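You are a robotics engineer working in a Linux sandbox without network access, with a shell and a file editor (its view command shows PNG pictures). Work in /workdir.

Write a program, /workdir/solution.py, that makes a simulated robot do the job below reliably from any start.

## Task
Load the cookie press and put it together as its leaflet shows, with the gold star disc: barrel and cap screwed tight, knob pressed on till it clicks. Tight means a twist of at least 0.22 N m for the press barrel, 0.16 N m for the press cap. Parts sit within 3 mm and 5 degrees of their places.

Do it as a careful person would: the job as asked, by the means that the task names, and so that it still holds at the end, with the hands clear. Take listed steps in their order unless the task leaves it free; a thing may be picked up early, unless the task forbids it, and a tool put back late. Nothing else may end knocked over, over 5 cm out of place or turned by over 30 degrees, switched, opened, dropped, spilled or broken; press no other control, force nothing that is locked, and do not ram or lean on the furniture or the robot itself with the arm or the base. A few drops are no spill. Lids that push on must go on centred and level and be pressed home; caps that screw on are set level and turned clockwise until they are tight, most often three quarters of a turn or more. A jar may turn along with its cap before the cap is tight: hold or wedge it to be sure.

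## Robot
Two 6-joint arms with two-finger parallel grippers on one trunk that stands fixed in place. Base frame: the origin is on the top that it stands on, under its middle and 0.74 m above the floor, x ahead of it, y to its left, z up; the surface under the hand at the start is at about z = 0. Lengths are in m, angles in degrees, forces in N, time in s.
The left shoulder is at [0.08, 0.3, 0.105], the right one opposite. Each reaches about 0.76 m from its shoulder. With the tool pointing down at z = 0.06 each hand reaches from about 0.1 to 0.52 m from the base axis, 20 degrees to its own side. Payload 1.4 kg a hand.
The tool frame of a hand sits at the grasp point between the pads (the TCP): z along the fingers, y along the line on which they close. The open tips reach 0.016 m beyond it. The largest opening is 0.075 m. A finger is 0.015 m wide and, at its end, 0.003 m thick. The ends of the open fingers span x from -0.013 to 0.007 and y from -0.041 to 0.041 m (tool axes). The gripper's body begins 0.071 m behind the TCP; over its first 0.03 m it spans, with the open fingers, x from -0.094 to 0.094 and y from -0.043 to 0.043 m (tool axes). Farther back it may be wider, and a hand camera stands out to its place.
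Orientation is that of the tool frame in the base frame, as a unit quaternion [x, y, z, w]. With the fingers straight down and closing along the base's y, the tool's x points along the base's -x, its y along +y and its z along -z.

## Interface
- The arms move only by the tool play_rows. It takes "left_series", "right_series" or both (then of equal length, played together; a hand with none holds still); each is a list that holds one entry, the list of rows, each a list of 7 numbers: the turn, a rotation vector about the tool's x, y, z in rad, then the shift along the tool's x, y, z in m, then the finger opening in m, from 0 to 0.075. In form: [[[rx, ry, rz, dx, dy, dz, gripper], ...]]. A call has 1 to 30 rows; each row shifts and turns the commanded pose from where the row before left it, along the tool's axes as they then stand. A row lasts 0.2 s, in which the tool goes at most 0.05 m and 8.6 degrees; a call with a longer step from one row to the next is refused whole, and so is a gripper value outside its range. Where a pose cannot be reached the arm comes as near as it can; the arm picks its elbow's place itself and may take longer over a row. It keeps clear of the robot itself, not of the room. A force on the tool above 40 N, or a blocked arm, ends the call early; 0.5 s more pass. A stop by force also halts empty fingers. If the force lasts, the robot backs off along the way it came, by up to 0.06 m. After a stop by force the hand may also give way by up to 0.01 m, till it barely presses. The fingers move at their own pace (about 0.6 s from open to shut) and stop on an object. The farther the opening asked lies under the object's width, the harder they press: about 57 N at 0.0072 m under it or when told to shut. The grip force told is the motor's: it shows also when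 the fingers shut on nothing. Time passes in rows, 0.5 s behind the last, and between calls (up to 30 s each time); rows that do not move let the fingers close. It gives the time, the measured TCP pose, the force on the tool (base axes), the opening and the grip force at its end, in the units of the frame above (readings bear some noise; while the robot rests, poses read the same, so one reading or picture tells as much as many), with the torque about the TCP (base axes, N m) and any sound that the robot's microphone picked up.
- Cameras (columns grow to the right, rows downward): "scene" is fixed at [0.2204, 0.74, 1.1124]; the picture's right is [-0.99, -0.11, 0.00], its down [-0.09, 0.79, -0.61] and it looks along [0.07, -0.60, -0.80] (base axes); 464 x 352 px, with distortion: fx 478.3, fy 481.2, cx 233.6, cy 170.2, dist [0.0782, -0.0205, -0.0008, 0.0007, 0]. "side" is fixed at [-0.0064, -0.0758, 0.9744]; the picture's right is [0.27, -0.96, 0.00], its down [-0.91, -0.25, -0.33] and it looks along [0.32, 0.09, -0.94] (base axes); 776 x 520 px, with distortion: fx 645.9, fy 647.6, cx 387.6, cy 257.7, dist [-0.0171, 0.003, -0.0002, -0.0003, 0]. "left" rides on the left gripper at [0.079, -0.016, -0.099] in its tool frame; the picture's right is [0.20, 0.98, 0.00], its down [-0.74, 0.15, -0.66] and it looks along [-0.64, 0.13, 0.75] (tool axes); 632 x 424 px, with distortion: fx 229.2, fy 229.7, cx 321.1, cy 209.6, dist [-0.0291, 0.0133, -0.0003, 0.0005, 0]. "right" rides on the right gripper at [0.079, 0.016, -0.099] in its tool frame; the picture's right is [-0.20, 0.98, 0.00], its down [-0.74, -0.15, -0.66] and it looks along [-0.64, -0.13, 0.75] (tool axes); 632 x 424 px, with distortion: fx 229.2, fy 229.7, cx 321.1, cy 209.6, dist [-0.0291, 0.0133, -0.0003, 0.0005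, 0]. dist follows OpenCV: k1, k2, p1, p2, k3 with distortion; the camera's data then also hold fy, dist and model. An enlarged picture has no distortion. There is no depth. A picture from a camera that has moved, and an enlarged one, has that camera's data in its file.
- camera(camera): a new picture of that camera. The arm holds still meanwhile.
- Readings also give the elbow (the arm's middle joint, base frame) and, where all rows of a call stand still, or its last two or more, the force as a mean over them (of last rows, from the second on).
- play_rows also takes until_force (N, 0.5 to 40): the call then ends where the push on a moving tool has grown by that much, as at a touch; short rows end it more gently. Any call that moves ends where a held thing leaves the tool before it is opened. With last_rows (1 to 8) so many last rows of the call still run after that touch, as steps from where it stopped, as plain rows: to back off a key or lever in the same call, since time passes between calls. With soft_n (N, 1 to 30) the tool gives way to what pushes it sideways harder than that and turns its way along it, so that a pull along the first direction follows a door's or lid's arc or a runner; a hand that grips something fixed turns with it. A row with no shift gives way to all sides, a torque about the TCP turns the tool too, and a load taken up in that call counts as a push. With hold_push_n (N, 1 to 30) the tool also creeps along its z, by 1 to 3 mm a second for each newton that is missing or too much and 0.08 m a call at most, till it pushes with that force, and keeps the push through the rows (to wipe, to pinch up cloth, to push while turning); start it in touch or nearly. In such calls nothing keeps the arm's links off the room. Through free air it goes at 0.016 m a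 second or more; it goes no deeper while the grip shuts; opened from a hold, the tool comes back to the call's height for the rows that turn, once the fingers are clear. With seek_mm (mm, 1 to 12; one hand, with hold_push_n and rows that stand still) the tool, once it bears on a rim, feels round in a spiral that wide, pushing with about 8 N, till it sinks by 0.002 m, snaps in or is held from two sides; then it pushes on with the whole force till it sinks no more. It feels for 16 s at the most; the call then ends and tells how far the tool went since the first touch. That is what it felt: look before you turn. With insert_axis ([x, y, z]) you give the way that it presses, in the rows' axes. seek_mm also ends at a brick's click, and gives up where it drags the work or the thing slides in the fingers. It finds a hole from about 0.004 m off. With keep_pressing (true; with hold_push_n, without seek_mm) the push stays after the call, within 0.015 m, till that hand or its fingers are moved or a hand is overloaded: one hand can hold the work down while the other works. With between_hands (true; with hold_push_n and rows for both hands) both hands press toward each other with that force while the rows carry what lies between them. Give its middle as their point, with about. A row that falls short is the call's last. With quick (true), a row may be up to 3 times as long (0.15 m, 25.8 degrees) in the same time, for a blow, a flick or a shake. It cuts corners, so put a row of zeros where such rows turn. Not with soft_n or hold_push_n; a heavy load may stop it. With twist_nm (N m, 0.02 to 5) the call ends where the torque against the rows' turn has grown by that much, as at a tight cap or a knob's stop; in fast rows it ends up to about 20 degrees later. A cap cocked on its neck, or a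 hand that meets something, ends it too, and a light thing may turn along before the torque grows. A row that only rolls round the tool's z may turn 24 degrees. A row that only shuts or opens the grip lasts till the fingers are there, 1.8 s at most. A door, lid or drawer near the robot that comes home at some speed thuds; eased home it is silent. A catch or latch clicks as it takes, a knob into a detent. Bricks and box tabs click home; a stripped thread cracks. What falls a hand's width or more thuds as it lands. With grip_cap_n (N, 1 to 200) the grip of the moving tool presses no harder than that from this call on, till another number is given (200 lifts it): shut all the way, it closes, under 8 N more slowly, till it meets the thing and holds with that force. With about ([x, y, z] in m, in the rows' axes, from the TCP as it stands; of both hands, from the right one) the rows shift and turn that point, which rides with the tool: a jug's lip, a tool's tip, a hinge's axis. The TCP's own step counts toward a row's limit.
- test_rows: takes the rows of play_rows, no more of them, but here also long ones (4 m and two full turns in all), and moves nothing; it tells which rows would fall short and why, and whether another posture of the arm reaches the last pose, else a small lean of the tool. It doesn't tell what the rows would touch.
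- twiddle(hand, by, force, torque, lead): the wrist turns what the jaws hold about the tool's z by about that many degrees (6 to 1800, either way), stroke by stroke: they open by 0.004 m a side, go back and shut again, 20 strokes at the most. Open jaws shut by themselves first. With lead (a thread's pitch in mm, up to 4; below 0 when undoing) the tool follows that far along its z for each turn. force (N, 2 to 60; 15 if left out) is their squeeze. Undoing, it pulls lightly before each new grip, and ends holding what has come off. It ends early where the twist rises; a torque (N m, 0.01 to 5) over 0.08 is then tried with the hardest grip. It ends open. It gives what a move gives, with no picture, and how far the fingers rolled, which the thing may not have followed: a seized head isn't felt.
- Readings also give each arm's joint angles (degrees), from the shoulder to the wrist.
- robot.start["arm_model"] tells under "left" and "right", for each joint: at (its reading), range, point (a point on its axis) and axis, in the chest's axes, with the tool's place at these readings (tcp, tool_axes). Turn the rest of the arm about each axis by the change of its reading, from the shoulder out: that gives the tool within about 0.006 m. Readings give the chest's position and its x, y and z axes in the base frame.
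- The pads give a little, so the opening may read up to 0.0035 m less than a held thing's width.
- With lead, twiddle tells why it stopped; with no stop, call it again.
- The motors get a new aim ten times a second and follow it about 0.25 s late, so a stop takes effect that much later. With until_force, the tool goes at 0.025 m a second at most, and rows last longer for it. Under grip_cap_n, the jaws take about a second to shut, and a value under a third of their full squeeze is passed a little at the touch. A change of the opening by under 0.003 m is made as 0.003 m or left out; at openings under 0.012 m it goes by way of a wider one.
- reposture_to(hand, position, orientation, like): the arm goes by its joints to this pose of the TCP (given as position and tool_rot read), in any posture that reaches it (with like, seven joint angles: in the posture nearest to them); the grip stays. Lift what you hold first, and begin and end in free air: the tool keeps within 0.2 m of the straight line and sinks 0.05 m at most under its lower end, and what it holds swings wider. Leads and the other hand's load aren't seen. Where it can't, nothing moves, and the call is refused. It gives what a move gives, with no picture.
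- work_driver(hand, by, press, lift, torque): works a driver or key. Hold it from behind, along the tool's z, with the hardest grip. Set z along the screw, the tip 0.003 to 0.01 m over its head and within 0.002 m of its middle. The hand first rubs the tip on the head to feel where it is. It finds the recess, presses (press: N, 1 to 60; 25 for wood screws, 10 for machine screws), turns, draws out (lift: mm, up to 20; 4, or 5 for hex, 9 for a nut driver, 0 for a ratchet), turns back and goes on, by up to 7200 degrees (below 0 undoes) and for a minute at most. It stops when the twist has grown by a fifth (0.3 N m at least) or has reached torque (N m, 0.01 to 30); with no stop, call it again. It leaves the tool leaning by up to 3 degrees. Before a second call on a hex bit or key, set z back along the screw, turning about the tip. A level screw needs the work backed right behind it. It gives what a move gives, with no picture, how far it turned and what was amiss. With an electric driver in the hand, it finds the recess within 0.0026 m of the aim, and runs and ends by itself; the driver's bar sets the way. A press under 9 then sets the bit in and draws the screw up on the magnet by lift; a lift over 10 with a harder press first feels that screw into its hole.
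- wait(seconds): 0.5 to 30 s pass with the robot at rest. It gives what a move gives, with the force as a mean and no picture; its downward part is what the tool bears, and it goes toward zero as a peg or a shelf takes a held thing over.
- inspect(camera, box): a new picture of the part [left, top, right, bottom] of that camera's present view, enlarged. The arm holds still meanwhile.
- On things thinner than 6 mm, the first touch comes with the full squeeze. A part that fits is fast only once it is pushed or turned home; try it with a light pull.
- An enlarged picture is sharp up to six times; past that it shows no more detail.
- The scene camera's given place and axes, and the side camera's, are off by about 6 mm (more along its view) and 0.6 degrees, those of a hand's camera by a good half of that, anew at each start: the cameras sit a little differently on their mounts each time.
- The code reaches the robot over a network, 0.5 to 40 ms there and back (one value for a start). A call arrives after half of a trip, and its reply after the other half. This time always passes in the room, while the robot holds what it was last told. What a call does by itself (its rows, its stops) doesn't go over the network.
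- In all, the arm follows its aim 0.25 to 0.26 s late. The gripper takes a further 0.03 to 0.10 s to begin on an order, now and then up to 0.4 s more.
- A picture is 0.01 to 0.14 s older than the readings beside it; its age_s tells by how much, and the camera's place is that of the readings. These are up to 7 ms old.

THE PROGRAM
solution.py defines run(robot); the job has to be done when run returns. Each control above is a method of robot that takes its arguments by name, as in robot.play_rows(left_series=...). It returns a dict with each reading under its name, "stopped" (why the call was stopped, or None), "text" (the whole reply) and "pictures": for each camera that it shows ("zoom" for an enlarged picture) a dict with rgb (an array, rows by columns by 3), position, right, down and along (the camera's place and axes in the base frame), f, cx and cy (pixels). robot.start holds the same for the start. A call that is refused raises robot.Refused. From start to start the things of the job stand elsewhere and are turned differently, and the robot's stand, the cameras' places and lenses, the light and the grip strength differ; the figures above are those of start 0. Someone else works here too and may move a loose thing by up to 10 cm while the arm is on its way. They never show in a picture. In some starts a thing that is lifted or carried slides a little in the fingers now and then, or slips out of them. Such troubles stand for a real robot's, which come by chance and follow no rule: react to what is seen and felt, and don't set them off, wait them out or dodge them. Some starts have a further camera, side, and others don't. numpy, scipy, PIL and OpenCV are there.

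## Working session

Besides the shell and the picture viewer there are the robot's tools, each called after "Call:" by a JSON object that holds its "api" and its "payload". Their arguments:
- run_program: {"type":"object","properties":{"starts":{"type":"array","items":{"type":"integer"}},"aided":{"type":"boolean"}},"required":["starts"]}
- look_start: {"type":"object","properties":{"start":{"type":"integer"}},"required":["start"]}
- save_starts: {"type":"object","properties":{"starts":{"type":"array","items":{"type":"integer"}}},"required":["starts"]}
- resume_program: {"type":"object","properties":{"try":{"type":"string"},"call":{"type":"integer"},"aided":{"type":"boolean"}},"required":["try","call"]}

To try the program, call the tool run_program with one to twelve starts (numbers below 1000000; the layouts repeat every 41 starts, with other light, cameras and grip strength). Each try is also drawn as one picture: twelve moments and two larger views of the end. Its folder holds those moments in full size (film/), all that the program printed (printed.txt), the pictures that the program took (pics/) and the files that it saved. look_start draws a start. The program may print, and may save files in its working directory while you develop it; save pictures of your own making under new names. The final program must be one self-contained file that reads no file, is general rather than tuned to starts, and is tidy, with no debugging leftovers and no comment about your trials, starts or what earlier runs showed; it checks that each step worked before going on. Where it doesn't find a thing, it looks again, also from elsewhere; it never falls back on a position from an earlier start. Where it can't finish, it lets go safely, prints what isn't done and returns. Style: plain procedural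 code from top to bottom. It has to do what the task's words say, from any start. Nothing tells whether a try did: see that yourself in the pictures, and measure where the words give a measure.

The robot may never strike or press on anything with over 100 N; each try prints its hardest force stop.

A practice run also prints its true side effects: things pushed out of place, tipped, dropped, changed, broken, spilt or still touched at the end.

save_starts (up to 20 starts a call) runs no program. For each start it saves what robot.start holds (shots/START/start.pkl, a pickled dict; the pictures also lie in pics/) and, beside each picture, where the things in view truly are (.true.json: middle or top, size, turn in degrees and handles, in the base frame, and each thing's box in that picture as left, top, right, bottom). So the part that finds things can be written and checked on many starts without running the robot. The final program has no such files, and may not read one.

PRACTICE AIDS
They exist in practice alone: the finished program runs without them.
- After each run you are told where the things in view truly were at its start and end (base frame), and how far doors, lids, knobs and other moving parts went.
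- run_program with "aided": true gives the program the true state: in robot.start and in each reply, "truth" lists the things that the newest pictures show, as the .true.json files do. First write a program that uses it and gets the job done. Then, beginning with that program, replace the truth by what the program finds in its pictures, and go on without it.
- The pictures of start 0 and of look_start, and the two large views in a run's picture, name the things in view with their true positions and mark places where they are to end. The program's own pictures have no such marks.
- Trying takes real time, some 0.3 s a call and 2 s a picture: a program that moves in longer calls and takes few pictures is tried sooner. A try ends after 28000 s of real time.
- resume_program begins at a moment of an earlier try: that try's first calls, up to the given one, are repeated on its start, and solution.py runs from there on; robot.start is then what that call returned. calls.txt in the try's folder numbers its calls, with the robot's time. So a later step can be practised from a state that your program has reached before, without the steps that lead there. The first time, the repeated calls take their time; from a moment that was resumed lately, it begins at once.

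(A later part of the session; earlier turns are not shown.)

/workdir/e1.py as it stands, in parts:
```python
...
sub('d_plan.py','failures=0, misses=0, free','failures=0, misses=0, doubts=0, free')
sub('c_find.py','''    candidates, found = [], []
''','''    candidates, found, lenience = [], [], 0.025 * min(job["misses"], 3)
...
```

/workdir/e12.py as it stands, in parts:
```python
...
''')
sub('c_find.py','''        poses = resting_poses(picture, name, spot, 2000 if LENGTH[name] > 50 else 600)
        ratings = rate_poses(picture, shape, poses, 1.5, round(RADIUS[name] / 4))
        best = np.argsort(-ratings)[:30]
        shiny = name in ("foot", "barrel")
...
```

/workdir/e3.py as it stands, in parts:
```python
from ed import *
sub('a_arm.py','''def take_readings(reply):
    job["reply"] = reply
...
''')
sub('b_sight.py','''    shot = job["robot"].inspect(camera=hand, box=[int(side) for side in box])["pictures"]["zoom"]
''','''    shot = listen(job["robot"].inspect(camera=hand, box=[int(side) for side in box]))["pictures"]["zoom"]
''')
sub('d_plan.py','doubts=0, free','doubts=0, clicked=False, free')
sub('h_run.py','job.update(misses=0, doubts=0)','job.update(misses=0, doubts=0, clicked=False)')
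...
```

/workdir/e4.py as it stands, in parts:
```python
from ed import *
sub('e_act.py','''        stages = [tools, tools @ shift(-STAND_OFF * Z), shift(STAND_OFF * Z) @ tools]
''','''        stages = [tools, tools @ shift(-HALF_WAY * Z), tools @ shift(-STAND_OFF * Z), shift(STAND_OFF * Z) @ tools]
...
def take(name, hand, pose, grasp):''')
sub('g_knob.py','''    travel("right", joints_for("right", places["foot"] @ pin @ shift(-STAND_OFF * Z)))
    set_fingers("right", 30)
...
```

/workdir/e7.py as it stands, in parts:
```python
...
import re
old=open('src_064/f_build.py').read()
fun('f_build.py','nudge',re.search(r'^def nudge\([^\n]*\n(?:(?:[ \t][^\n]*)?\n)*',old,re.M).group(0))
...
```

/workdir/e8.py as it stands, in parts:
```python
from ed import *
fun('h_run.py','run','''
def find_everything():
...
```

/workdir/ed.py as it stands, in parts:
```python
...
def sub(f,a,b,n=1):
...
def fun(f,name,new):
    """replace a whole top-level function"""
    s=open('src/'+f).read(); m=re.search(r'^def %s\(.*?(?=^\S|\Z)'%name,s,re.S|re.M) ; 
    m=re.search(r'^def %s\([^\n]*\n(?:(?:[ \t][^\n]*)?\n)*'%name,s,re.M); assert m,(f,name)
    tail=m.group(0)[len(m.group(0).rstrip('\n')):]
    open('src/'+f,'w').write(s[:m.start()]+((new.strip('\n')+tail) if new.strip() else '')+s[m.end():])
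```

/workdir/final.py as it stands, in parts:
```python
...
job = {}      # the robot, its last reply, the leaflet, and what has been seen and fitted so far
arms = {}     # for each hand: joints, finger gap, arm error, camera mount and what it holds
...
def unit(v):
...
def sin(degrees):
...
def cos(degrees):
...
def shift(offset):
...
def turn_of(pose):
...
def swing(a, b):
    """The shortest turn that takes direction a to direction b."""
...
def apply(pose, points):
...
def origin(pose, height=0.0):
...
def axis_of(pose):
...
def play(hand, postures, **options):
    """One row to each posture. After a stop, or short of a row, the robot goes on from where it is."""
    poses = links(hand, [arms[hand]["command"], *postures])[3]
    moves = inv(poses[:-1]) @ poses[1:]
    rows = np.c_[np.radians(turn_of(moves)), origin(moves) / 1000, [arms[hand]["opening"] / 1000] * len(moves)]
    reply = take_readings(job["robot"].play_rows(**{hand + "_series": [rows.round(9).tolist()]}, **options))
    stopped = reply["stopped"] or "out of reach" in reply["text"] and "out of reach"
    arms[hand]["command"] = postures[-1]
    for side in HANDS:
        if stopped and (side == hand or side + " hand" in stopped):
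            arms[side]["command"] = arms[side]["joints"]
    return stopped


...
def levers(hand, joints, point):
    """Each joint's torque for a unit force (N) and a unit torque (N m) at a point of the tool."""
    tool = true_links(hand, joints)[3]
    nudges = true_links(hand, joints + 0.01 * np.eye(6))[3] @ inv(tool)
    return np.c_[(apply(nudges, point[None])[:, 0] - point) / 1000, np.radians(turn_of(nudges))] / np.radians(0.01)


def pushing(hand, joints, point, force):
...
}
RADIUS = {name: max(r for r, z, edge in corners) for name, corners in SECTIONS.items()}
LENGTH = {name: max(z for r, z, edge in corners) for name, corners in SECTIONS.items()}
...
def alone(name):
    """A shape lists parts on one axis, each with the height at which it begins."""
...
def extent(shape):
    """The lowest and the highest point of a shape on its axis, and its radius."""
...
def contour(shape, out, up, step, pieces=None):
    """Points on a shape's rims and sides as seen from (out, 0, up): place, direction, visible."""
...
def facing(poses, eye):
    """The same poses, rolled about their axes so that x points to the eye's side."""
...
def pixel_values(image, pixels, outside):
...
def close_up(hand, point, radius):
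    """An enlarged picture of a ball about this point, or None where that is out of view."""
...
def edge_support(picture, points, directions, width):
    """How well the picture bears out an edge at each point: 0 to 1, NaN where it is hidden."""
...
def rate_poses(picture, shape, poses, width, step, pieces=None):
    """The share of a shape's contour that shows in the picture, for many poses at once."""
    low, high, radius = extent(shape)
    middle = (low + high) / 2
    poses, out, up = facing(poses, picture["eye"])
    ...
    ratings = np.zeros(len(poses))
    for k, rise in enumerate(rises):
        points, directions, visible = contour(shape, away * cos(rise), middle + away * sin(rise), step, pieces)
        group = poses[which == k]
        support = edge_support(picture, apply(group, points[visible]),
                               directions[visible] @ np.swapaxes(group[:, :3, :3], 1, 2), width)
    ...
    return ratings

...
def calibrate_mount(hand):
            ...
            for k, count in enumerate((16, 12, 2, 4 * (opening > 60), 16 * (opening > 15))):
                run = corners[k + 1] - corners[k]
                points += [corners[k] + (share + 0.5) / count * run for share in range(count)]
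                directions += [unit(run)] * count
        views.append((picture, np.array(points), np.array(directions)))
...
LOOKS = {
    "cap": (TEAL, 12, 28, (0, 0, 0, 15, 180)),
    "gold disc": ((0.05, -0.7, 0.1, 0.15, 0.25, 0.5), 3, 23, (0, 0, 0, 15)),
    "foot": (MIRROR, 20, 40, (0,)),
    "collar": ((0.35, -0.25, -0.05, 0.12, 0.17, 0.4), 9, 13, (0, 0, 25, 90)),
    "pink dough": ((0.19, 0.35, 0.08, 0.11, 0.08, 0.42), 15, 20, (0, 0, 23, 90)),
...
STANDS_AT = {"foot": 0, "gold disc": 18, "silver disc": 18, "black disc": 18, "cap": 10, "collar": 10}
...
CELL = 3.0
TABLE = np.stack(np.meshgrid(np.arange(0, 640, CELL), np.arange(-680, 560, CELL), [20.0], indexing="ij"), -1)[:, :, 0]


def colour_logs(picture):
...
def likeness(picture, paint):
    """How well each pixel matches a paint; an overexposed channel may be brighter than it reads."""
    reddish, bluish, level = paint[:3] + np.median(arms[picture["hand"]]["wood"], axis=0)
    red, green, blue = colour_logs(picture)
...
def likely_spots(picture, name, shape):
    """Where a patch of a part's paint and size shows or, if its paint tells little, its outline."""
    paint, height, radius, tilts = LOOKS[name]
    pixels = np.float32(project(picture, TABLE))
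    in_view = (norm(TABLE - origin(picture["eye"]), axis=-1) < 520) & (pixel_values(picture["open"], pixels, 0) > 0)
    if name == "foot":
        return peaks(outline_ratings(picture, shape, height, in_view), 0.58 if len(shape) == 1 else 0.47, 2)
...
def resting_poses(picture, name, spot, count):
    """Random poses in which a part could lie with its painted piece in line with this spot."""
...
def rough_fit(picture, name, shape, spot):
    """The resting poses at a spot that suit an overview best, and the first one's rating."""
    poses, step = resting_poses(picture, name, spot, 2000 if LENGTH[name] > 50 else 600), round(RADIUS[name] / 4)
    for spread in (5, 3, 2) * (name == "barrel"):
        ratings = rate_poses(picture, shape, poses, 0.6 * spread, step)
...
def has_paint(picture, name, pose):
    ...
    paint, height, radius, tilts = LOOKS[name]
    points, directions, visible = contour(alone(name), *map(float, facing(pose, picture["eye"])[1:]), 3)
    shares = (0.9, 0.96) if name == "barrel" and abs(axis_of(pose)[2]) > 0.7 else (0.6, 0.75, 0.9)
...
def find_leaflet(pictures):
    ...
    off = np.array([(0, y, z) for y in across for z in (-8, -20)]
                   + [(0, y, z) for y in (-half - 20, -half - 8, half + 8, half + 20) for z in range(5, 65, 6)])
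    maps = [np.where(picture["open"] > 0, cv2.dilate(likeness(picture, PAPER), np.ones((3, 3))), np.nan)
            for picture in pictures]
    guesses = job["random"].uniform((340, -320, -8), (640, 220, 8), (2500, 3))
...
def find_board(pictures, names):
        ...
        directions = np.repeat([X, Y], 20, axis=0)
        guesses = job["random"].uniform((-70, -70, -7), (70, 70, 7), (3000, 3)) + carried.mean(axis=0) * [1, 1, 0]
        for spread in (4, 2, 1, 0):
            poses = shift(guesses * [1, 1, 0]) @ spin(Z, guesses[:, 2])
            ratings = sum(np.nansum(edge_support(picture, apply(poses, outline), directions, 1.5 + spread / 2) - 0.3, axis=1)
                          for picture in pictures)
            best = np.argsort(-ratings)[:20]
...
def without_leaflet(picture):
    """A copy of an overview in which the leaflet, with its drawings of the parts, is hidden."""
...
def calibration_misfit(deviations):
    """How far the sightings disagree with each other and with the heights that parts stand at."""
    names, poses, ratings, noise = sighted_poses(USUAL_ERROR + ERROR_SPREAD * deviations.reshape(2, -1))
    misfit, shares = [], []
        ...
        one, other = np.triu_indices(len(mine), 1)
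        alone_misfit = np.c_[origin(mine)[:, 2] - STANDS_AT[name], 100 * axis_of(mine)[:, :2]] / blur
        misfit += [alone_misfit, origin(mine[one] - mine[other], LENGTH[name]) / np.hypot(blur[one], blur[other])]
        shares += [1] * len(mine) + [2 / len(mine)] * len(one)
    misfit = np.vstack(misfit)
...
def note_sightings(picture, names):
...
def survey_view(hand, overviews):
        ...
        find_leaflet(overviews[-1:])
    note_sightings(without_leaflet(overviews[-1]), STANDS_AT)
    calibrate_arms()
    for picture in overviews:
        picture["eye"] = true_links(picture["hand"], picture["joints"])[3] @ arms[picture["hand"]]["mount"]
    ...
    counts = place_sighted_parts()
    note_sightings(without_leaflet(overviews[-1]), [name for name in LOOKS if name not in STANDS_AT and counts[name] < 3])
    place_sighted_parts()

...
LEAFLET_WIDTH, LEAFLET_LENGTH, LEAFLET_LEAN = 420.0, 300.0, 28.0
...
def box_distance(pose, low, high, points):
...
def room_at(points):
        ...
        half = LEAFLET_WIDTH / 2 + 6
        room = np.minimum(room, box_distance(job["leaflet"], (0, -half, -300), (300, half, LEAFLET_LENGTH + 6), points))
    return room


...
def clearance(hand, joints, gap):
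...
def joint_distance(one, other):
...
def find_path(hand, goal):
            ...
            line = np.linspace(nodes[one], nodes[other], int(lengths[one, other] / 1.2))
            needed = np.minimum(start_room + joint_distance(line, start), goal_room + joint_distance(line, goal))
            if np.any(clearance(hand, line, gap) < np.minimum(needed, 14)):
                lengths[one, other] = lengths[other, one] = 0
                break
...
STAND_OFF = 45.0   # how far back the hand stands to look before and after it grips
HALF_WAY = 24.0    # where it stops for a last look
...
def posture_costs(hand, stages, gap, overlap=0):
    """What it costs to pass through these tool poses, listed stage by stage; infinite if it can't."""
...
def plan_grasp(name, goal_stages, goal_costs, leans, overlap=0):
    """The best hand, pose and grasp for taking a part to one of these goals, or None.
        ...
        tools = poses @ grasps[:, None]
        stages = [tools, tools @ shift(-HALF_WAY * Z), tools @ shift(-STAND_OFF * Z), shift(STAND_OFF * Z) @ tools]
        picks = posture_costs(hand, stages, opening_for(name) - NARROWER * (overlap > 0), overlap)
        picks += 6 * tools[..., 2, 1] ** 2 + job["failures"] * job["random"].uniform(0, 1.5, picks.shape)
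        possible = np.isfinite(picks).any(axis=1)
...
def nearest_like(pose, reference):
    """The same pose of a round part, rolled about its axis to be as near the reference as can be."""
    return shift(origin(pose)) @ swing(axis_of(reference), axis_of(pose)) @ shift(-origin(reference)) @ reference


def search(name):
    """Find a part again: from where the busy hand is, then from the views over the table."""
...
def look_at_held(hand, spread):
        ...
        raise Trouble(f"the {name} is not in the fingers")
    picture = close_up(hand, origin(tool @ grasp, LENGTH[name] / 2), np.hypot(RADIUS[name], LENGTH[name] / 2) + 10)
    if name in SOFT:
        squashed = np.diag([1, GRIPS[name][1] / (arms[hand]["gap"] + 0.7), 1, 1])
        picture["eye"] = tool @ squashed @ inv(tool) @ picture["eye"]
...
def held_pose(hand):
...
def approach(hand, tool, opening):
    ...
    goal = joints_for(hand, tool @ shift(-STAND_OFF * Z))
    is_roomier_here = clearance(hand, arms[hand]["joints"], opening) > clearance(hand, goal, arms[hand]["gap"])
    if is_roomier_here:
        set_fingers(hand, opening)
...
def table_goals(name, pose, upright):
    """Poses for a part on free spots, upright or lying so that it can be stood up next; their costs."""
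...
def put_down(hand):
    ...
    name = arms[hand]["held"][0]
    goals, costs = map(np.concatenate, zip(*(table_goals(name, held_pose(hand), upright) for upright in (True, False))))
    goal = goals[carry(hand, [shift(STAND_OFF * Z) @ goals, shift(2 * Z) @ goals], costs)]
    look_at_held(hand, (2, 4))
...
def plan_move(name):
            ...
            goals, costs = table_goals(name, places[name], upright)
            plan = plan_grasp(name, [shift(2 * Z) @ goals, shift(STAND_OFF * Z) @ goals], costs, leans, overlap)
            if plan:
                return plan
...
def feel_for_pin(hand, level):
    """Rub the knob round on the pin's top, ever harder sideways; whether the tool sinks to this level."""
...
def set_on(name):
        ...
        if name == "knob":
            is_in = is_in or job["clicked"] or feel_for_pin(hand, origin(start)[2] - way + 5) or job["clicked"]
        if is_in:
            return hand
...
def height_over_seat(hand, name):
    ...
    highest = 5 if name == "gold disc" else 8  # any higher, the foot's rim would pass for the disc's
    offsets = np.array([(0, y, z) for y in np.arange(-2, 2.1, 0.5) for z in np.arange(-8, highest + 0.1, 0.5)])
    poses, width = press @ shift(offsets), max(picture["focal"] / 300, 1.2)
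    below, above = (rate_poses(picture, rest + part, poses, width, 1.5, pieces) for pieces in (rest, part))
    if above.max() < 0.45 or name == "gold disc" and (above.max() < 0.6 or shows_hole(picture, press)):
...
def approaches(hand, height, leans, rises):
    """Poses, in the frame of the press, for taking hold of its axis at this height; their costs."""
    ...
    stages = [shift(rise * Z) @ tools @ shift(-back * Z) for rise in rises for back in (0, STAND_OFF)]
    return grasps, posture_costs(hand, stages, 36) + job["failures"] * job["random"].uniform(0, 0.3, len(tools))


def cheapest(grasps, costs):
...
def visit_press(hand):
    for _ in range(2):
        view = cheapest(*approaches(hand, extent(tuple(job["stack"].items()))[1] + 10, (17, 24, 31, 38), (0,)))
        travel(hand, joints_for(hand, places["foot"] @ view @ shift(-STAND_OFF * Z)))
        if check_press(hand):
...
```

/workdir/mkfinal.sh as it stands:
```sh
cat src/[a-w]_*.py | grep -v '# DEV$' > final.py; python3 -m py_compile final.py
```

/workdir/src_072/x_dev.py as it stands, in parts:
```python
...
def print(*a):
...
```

```bash
cd /workdir; cp final.py final_072.py; cat > tidy1.py <<'EOF'
from ed import *
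sub('a_arm.py','''    rows = np.c_[np.radians(turn_of(moves)), origin(moves) / 1000, [arms[hand]["opening"] / 1000] * len(moves)]
''','''    rows = np.c_[np.radians(turn_of(moves)), origin(moves) / 1000,
                 [arms[hand]["opening"] / 1000] * len(moves)]
''')
sub('a_arm.py','''    return np.c_[(apply(nudges, point[None])[:, 0] - point) / 1000, np.radians(turn_of(nudges))] / np.radians(0.01)
''','''    return np.c_[(apply(nudges, point[None])[:, 0] - point) / 1000,
                 np.radians(turn_of(nudges))] / np.radians(0.01)
''')
sub('b_sight.py','''        points, directions, visible = contour(shape, away * cos(rise), middle + away * sin(rise), step, pieces)
''','''        points, directions, visible = contour(shape, away * cos(rise), middle + away * sin(rise),
                                              step, pieces)
''')
sub('c_find.py','''TABLE = np.stack(np.meshgrid(np.arange(0, 640, CELL), np.arange(-680, 560, CELL), [20.0], indexing="ij"), -1)[:, :, 0]
''','''TABLE = np.stack(np.meshgrid(np.arange(0, 640, CELL), np.arange(-680, 560, CELL), [20.0],
                             indexing="ij"), -1)[:, :, 0]
''')
sub('c_find.py','''    in_view = (norm(TABLE - origin(picture["eye"]), axis=-1) < 520) & (pixel_values(picture["open"], pixels, 0) > 0)
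''','''    in_view = ((norm(TABLE - origin(picture["eye"]), axis=-1) < 520)
               & (pixel_values(picture["open"], pixels, 0) > 0))
''')
sub('c_find.py','''    poses, step = resting_poses(picture, name, spot, 2000 if LENGTH[name] > 50 else 600), round(RADIUS[name] / 4)
''','''    poses = resting_poses(picture, name, spot, 2000 if LENGTH[name] > 50 else 600)
    step = round(RADIUS[name] / 4)
''')
sub('c_find.py','''                   + [(0, y, z) for y in (-half - 20, -half - 8, half + 8, half + 20) for z in range(5, 65, 6)])
''','''                   + [(0, y, z) for y in (-half - 20, -half - 8, half + 8, half + 20)
                      for z in range(5, 65, 6)])
''')
sub('c_find.py','''        guesses = job["random"].uniform((-70, -70, -7), (70, 70, 7), (3000, 3)) + carried.mean(axis=0) * [1, 1, 0]
''','''        guesses = (job["random"].uniform((-70, -70, -7), (70, 70, 7), (3000, 3))
                   + carried.mean(axis=0) * [1, 1, 0])
''')
sub('c_find.py','''            ratings = sum(np.nansum(edge_support(picture, apply(poses, outline), directions, 1.5 + spread / 2) - 0.3, axis=1)
''','''            edges, width = apply(poses, outline), 1.5 + spread / 2
            ratings = sum(np.nansum(edge_support(picture, edges, directions, width) - 0.3, axis=1)
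''')
sub('c_find.py','''        alone_misfit = np.c_[origin(mine)[:, 2] - STANDS_AT[name], 100 * axis_of(mine)[:, :2]] / blur
        misfit += [alone_misfit, origin(mine[one] - mine[other], LENGTH[name]) / np.hypot(blur[one], blur[other])]
''','''        misfit += [np.c_[origin(mine)[:, 2] - STANDS_AT[name], 100 * axis_of(mine)[:, :2]] / blur,
                   origin(mine[one] - mine[other], LENGTH[name]) / np.hypot(blur[one], blur[other])]
''')
sub('c_find.py','''    note_sightings(without_leaflet(overviews[-1]), [name for name in LOOKS if name not in STANDS_AT and counts[name] < 3])
''','''    note_sightings(without_leaflet(overviews[-1]),
                   [name for name in LOOKS if name not in STANDS_AT and counts[name] < 3])
''')
sub('d_plan.py','''        room = np.minimum(room, box_distance(job["leaflet"], (0, -half, -300), (300, half, LEAFLET_LENGTH + 6), points))
''','''        room = np.minimum(room, box_distance(job["leaflet"], (0, -half, -300),
                                             (300, half, LEAFLET_LENGTH + 6), points))
''')
sub('d_plan.py','''            needed = np.minimum(start_room + joint_distance(line, start), goal_room + joint_distance(line, goal))
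''','''            needed = np.minimum(start_room + joint_distance(line, start),
                                goal_room + joint_distance(line, goal))
''')
sub('e_act.py','''        stages = [tools, tools @ shift(-HALF_WAY * Z), tools @ shift(-STAND_OFF * Z), shift(STAND_OFF * Z) @ tools]
''','''        stages = [tools, tools @ shift(-HALF_WAY * Z), tools @ shift(-STAND_OFF * Z),
                  shift(STAND_OFF * Z) @ tools]
''')
sub('e_act.py','''    return shift(origin(pose)) @ swing(axis_of(reference), axis_of(pose)) @ shift(-origin(reference)) @ reference
''','''    return (shift(origin(pose)) @ swing(axis_of(reference), axis_of(pose))
            @ shift(-origin(reference)) @ reference)
''')
sub('e_act.py','''    picture = close_up(hand, origin(tool @ grasp, LENGTH[name] / 2), np.hypot(RADIUS[name], LENGTH[name] / 2) + 10)
''','''    picture = close_up(hand, origin(tool @ grasp, LENGTH[name] / 2),
                       np.hypot(RADIUS[name], LENGTH[name] / 2) + 10)
''')
sub('e_act.py','''    is_roomier_here = clearance(hand, arms[hand]["joints"], opening) > clearance(hand, goal, arms[hand]["gap"])
''','''    is_roomier_here = (clearance(hand, arms[hand]["joints"], opening)
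                       > clearance(hand, goal, arms[hand]["gap"]))
''')
sub('e_act.py','''    goals, costs = map(np.concatenate, zip(*(table_goals(name, held_pose(hand), upright) for upright in (True, False))))
''','''    choices = [table_goals(name, held_pose(hand), upright) for upright in (True, False)]
    goals, costs = map(np.concatenate, zip(*choices))
''')
sub('e_act.py','''            plan = plan_grasp(name, [shift(2 * Z) @ goals, shift(STAND_OFF * Z) @ goals], costs, leans, overlap)
''','''            stages = [shift(2 * Z) @ goals, shift(STAND_OFF * Z) @ goals]
            plan = plan_grasp(name, stages, costs, leans, overlap)
''')
sub('f_build.py','''            is_in = is_in or job["clicked"] or feel_for_pin(hand, origin(start)[2] - way + 5) or job["clicked"]
''','''            is_in = (is_in or job["clicked"] or feel_for_pin(hand, origin(start)[2] - way + 5)
                     or job["clicked"])
''')
sub('f_build.py','''    offsets = np.array([(0, y, z) for y in np.arange(-2, 2.1, 0.5) for z in np.arange(-8, highest + 0.1, 0.5)])
''','''    offsets = np.array([(0, y, z) for y in np.arange(-2, 2.1, 0.5)
                        for z in np.arange(-8, highest + 0.1, 0.5)])
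''')
sub('g_knob.py','''    return grasps, posture_costs(hand, stages, 36) + job["failures"] * job["random"].uniform(0, 0.3, len(tools))
''','''    costs = posture_costs(hand, stages, 36)
    return grasps, costs + job["failures"] * job["random"].uniform(0, 0.3, len(tools))
''')
sub('h_run.py','''        view = cheapest(*approaches(hand, extent(tuple(job["stack"].items()))[1] + 10, (17, 24, 31, 38), (0,)))
''','''        top = extent(tuple(job["stack"].items()))[1]
        view = cheapest(*approaches(hand, top + 10, (17, 24, 31, 38), (0,)))
''')
EOF
python3 tidy1.py && sh mkfinal.sh && awk 'length>110' final.py; wc -l final.py
cat > lint.py <<'EOF'
import ast,sys,builtins,difflib
src=open('final.py').read(); t=ast.parse(src)
top=set(); 
for n in t.body:
    if isinstance(n,(ast.FunctionDef,ast.ClassDef)): top.add(n.name)
    elif isinstance(n,(ast.Import,ast.ImportFrom)):
        for a in n.names: top.add((a.asname or a.name).split('.')[0])
    elif isinstance(n,ast.Assign):
        for x in ast.walk(n.targets[0]):
            if isinstance(x,ast.Name): top.add(x.id)
loads={x.id for x in ast.walk(t) if isinstance(x,ast.Name) and isinstance(x.ctx,ast.Load)}
print('unused top:',top-loads)
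for f in t.body:
    if isinstance(f,ast.FunctionDef):
        st={x.id for x in ast.walk(f) if isinstance(x,ast.Name) and isinstance(x.ctx,ast.Store)}
        ar={a.arg for a in f.args.args}|({f.args.vararg.arg} if f.args.vararg else set())|({f.args.kwarg.arg} if f.args.kwarg else set())
        ld={x.id for x in ast.walk(f) if isinstance(x,ast.Name) and isinstance(x.ctx,ast.Load)}
        un=(st|ar)-ld-{'_'}
        und=ld-st-ar-top-set(dir(builtins))
        for l in ast.walk(f):
            if isinstance(l,ast.Lambda): und-={a.arg for a in l.args.args}
            if isinstance(l,ast.ExceptHandler): und-={l.name}
        sh=(st|ar)&top
        if un or und or sh: print(f.name,'unused',un or '','undefined',und or '','shadows',sh or '')
a=ast.unparse(ast.parse(open('final_072.py').read())).split('\n'); b=ast.unparse(t).split('\n')
print('\n'.join(l for l in difflib.unified_diff(a,b,lineterm='',n=0)))
EOF
python3 lint.py
```

```text
2035 final.py
unused top: set()
rate_poses unused {'radius'} undefined  shadows 
calibrate_mount unused  undefined  shadows {'run'}
likely_spots unused {'tilts'} undefined  shadows 
resting_poses unused {'paint', 'radius'} undefined  shadows 
has_paint unused {'radius', 'directions', 'visible', 'tilts'} undefined  shadows 
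calibration_misfit unused {'ratings'} undefined  shadows 
picture_of_press unused {'edge'} undefined  shadows 
shows_hole unused {'bluish'} undefined  shadows 
--- 
+++ 
@@ -562 +562,2 @@
-    poses, step = (resting_poses(picture, name, spot, 2000 if LENGTH[name] > 50 else 600), round(RADIUS[name] / 4))
+    poses = resting_poses(picture, name, spot, 2000 if LENGTH[name] > 50 else 600)
+    step = round(RADIUS[name] / 4)
@@ -651 +652,2 @@
-            ratings = sum((np.nansum(edge_support(picture, apply(poses, outline), directions, 1.5 + spread / 2) - 0.3, axis=1) for picture in pictures))
+            edges, width = (apply(poses, outline), 1.5 + spread / 2)
+            ratings = sum((np.nansum(edge_support(picture, edges, directions, width) - 0.3, axis=1) for picture in pictures))
@@ -684,2 +686 @@
-        alone_misfit = np.c_[origin(mine)[:, 2] - STANDS_AT[name], 100 * axis_of(mine)[:, :2]] / blur
-        misfit += [alone_misfit, origin(mine[one] - mine[other], LENGTH[name]) / np.hypot(blur[one], blur[other])]
+        misfit += [np.c_[origin(mine)[:, 2] - STANDS_AT[name], 100 * axis_of(mine)[:, :2]] / blur, origin(mine[one] - mine[other], LENGTH[name]) / np.hypot(blur[one], blur[other])]
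@@ -1187 +1188,2 @@
-    goals, costs = map(np.concatenate, zip(*(table_goals(name, held_pose(hand), upright) for upright in (True, False))))
+    choices = [table_goals(name, held_pose(hand), upright) for upright in (True, False)]
+    goals, costs = map(np.concatenate, zip(*choices))
@@ -1204 +1206,2 @@
-            plan = plan_grasp(name, [shift(2 * Z) @ goals, shift(STAND_OFF * Z) @ goals], costs, leans, overlap)
+            stages = [shift(2 * Z) @ goals, shift(STAND_OFF * Z) @ goals]
+            plan = plan_grasp(name, stages, costs, leans, overlap)
@@ -1517 +1520,2 @@
-    return (grasps, posture_costs(hand, stages, 36) + job['failures'] * job['random'].uniform(0, 0.3, len(tools)))
+    costs = posture_costs(hand, stages, 36)
+    return (grasps, costs + job['failures'] * job['random'].uniform(0, 0.3, len(tools)))
@@ -1634 +1638,2 @@
-        view = cheapest(*approaches(hand, extent(tuple(job['stack'].items()))[1] + 10, (17, 24, 31, 38), (0,)))
+        top = extent(tuple(job['stack'].items()))[1]
+        view = cheapest(*approaches(hand, top + 10, (17, 24, 31, 38), (0,)))
```

```bash
cd /workdir; cp final.py final_072.py; cat > tidy2.py <<'EOF'
from ed import *
import re
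def infun(f,name,a,b):
    s=open('src/'+f).read(); m=re.search(r'^def %s\([^\n]*\n(?:(?:[ \t][^\n]*)?\n)*'%name,s,re.M); body=m.group(0); assert a in body,(name,a)
    open('src/'+f,'w').write(s[:m.start()]+body.replace(a,b)+s[m.end():])
infun('b_sight.py','rate_poses','low, high, radius = extent(shape)','low, high, _ = extent(shape)')
infun('b_sight.py','calibrate_mount','run = corners[k + 1] - corners[k]','edge = corners[k + 1] - corners[k]')
infun('b_sight.py','calibrate_mount','/ count * run for','/ count * edge for')
infun('b_sight.py','calibrate_mount','[unit(run)]','[unit(edge)]')
infun('c_find.py','likely_spots','paint, height, radius, tilts = LOOKS[name]','paint, height, radius, _ = LOOKS[name]')
infun('c_find.py','resting_poses','paint, height, radius, tilts = LOOKS[name]','_, height, _, tilts = LOOKS[name]')
infun('c_find.py','has_paint','paint, height, radius, tilts = LOOKS[name]','paint, height = LOOKS[name][:2]')
infun('c_find.py','has_paint','points, directions, visible = contour(alone(name), *map(float, facing(pose, picture["eye"])[1:]), 3)','points = contour(alone(name), *map(float, facing(pose, picture["eye"])[1:]), 3)[0]')
infun('c_find.py','calibration_misfit','names, poses, ratings, noise =','names, poses, _, noise =')
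infun('f_build.py','picture_of_press','for r, z, edge in','for r, z, _ in')
infun('f_build.py','shows_hole','reddish, bluish, level =','reddish, _, level =')
EOF
python3 tidy2.py && sh mkfinal.sh && awk 'length>110' final.py; python3 lint.py; grep -n -i -E 'start[ s]*[0-9]|trial|\btry\b|earlier|debug|open\(|pickle|truth|DEV' final.py; cp final.py solution.py; cp -r src src_final
```

```text
unused top: {'run'}
--- 
+++ 
@@ -368 +368 @@
-    low, high, radius = extent(shape)
+    low, high, _ = extent(shape)
@@ -466,3 +466,3 @@
-                run = corners[k + 1] - corners[k]
-                points += [corners[k] + (share + 0.5) / count * run for share in range(count)]
-                directions += [unit(run)] * count
+                edge = corners[k + 1] - corners[k]
+                points += [corners[k] + (share + 0.5) / count * edge for share in range(count)]
+                directions += [unit(edge)] * count
@@ -535 +535 @@
-    paint, height, radius, tilts = LOOKS[name]
+    paint, height, radius, _ = LOOKS[name]
@@ -551 +551 @@
-    paint, height, radius, tilts = LOOKS[name]
+    _, height, _, tilts = LOOKS[name]
@@ -572,2 +572,2 @@
-    paint, height, radius, tilts = LOOKS[name]
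-    points, directions, visible = contour(alone(name), *map(float, facing(pose, picture['eye'])[1:]), 3)
+    paint, height = LOOKS[name][:2]
+    points = contour(alone(name), *map(float, facing(pose, picture['eye'])[1:]), 3)[0]
@@ -681 +681 @@
-    names, poses, ratings, noise = sighted_poses(USUAL_ERROR + ERROR_SPREAD * deviations.reshape(2, -1))
+    names, poses, _, noise = sighted_poses(USUAL_ERROR + ERROR_SPREAD * deviations.reshape(2, -1))
@@ -1237 +1237 @@
-        rings = [(r * cos(turn), r * sin(turn), z) for r, z, edge in SECTIONS[arms[hand]['held'][0]] for turn in range(0, 360, 20)]
+        rings = [(r * cos(turn), r * sin(turn), z) for r, z, _ in SECTIONS[arms[hand]['held'][0]] for turn in range(0, 360, 20)]
@@ -1362 +1362 @@
-    reddish, bluish, level = np.median(arms[picture['hand']]['wood'], axis=0)
+    reddish, _, level = np.median(arms[picture['hand']]['wood'], axis=0)
32:    try:
845:def calibration_misfit(deviations):
847:    names, poses, _, noise = sighted_poses(USUAL_ERROR + ERROR_SPREAD * deviations.reshape(2, -1))
858:    return np.r_[softened.ravel(), deviations]
864:        deviations = np.ravel([(arms[hand]["error"] - USUAL_ERROR) / ERROR_SPREAD for hand in HANDS])
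865:        deviations = least_squares(calibration_misfit, deviations, max_nfev=25, ftol=1e-4).x
866:        for hand, row in zip(HANDS, deviations.reshape(2, -1)):
```

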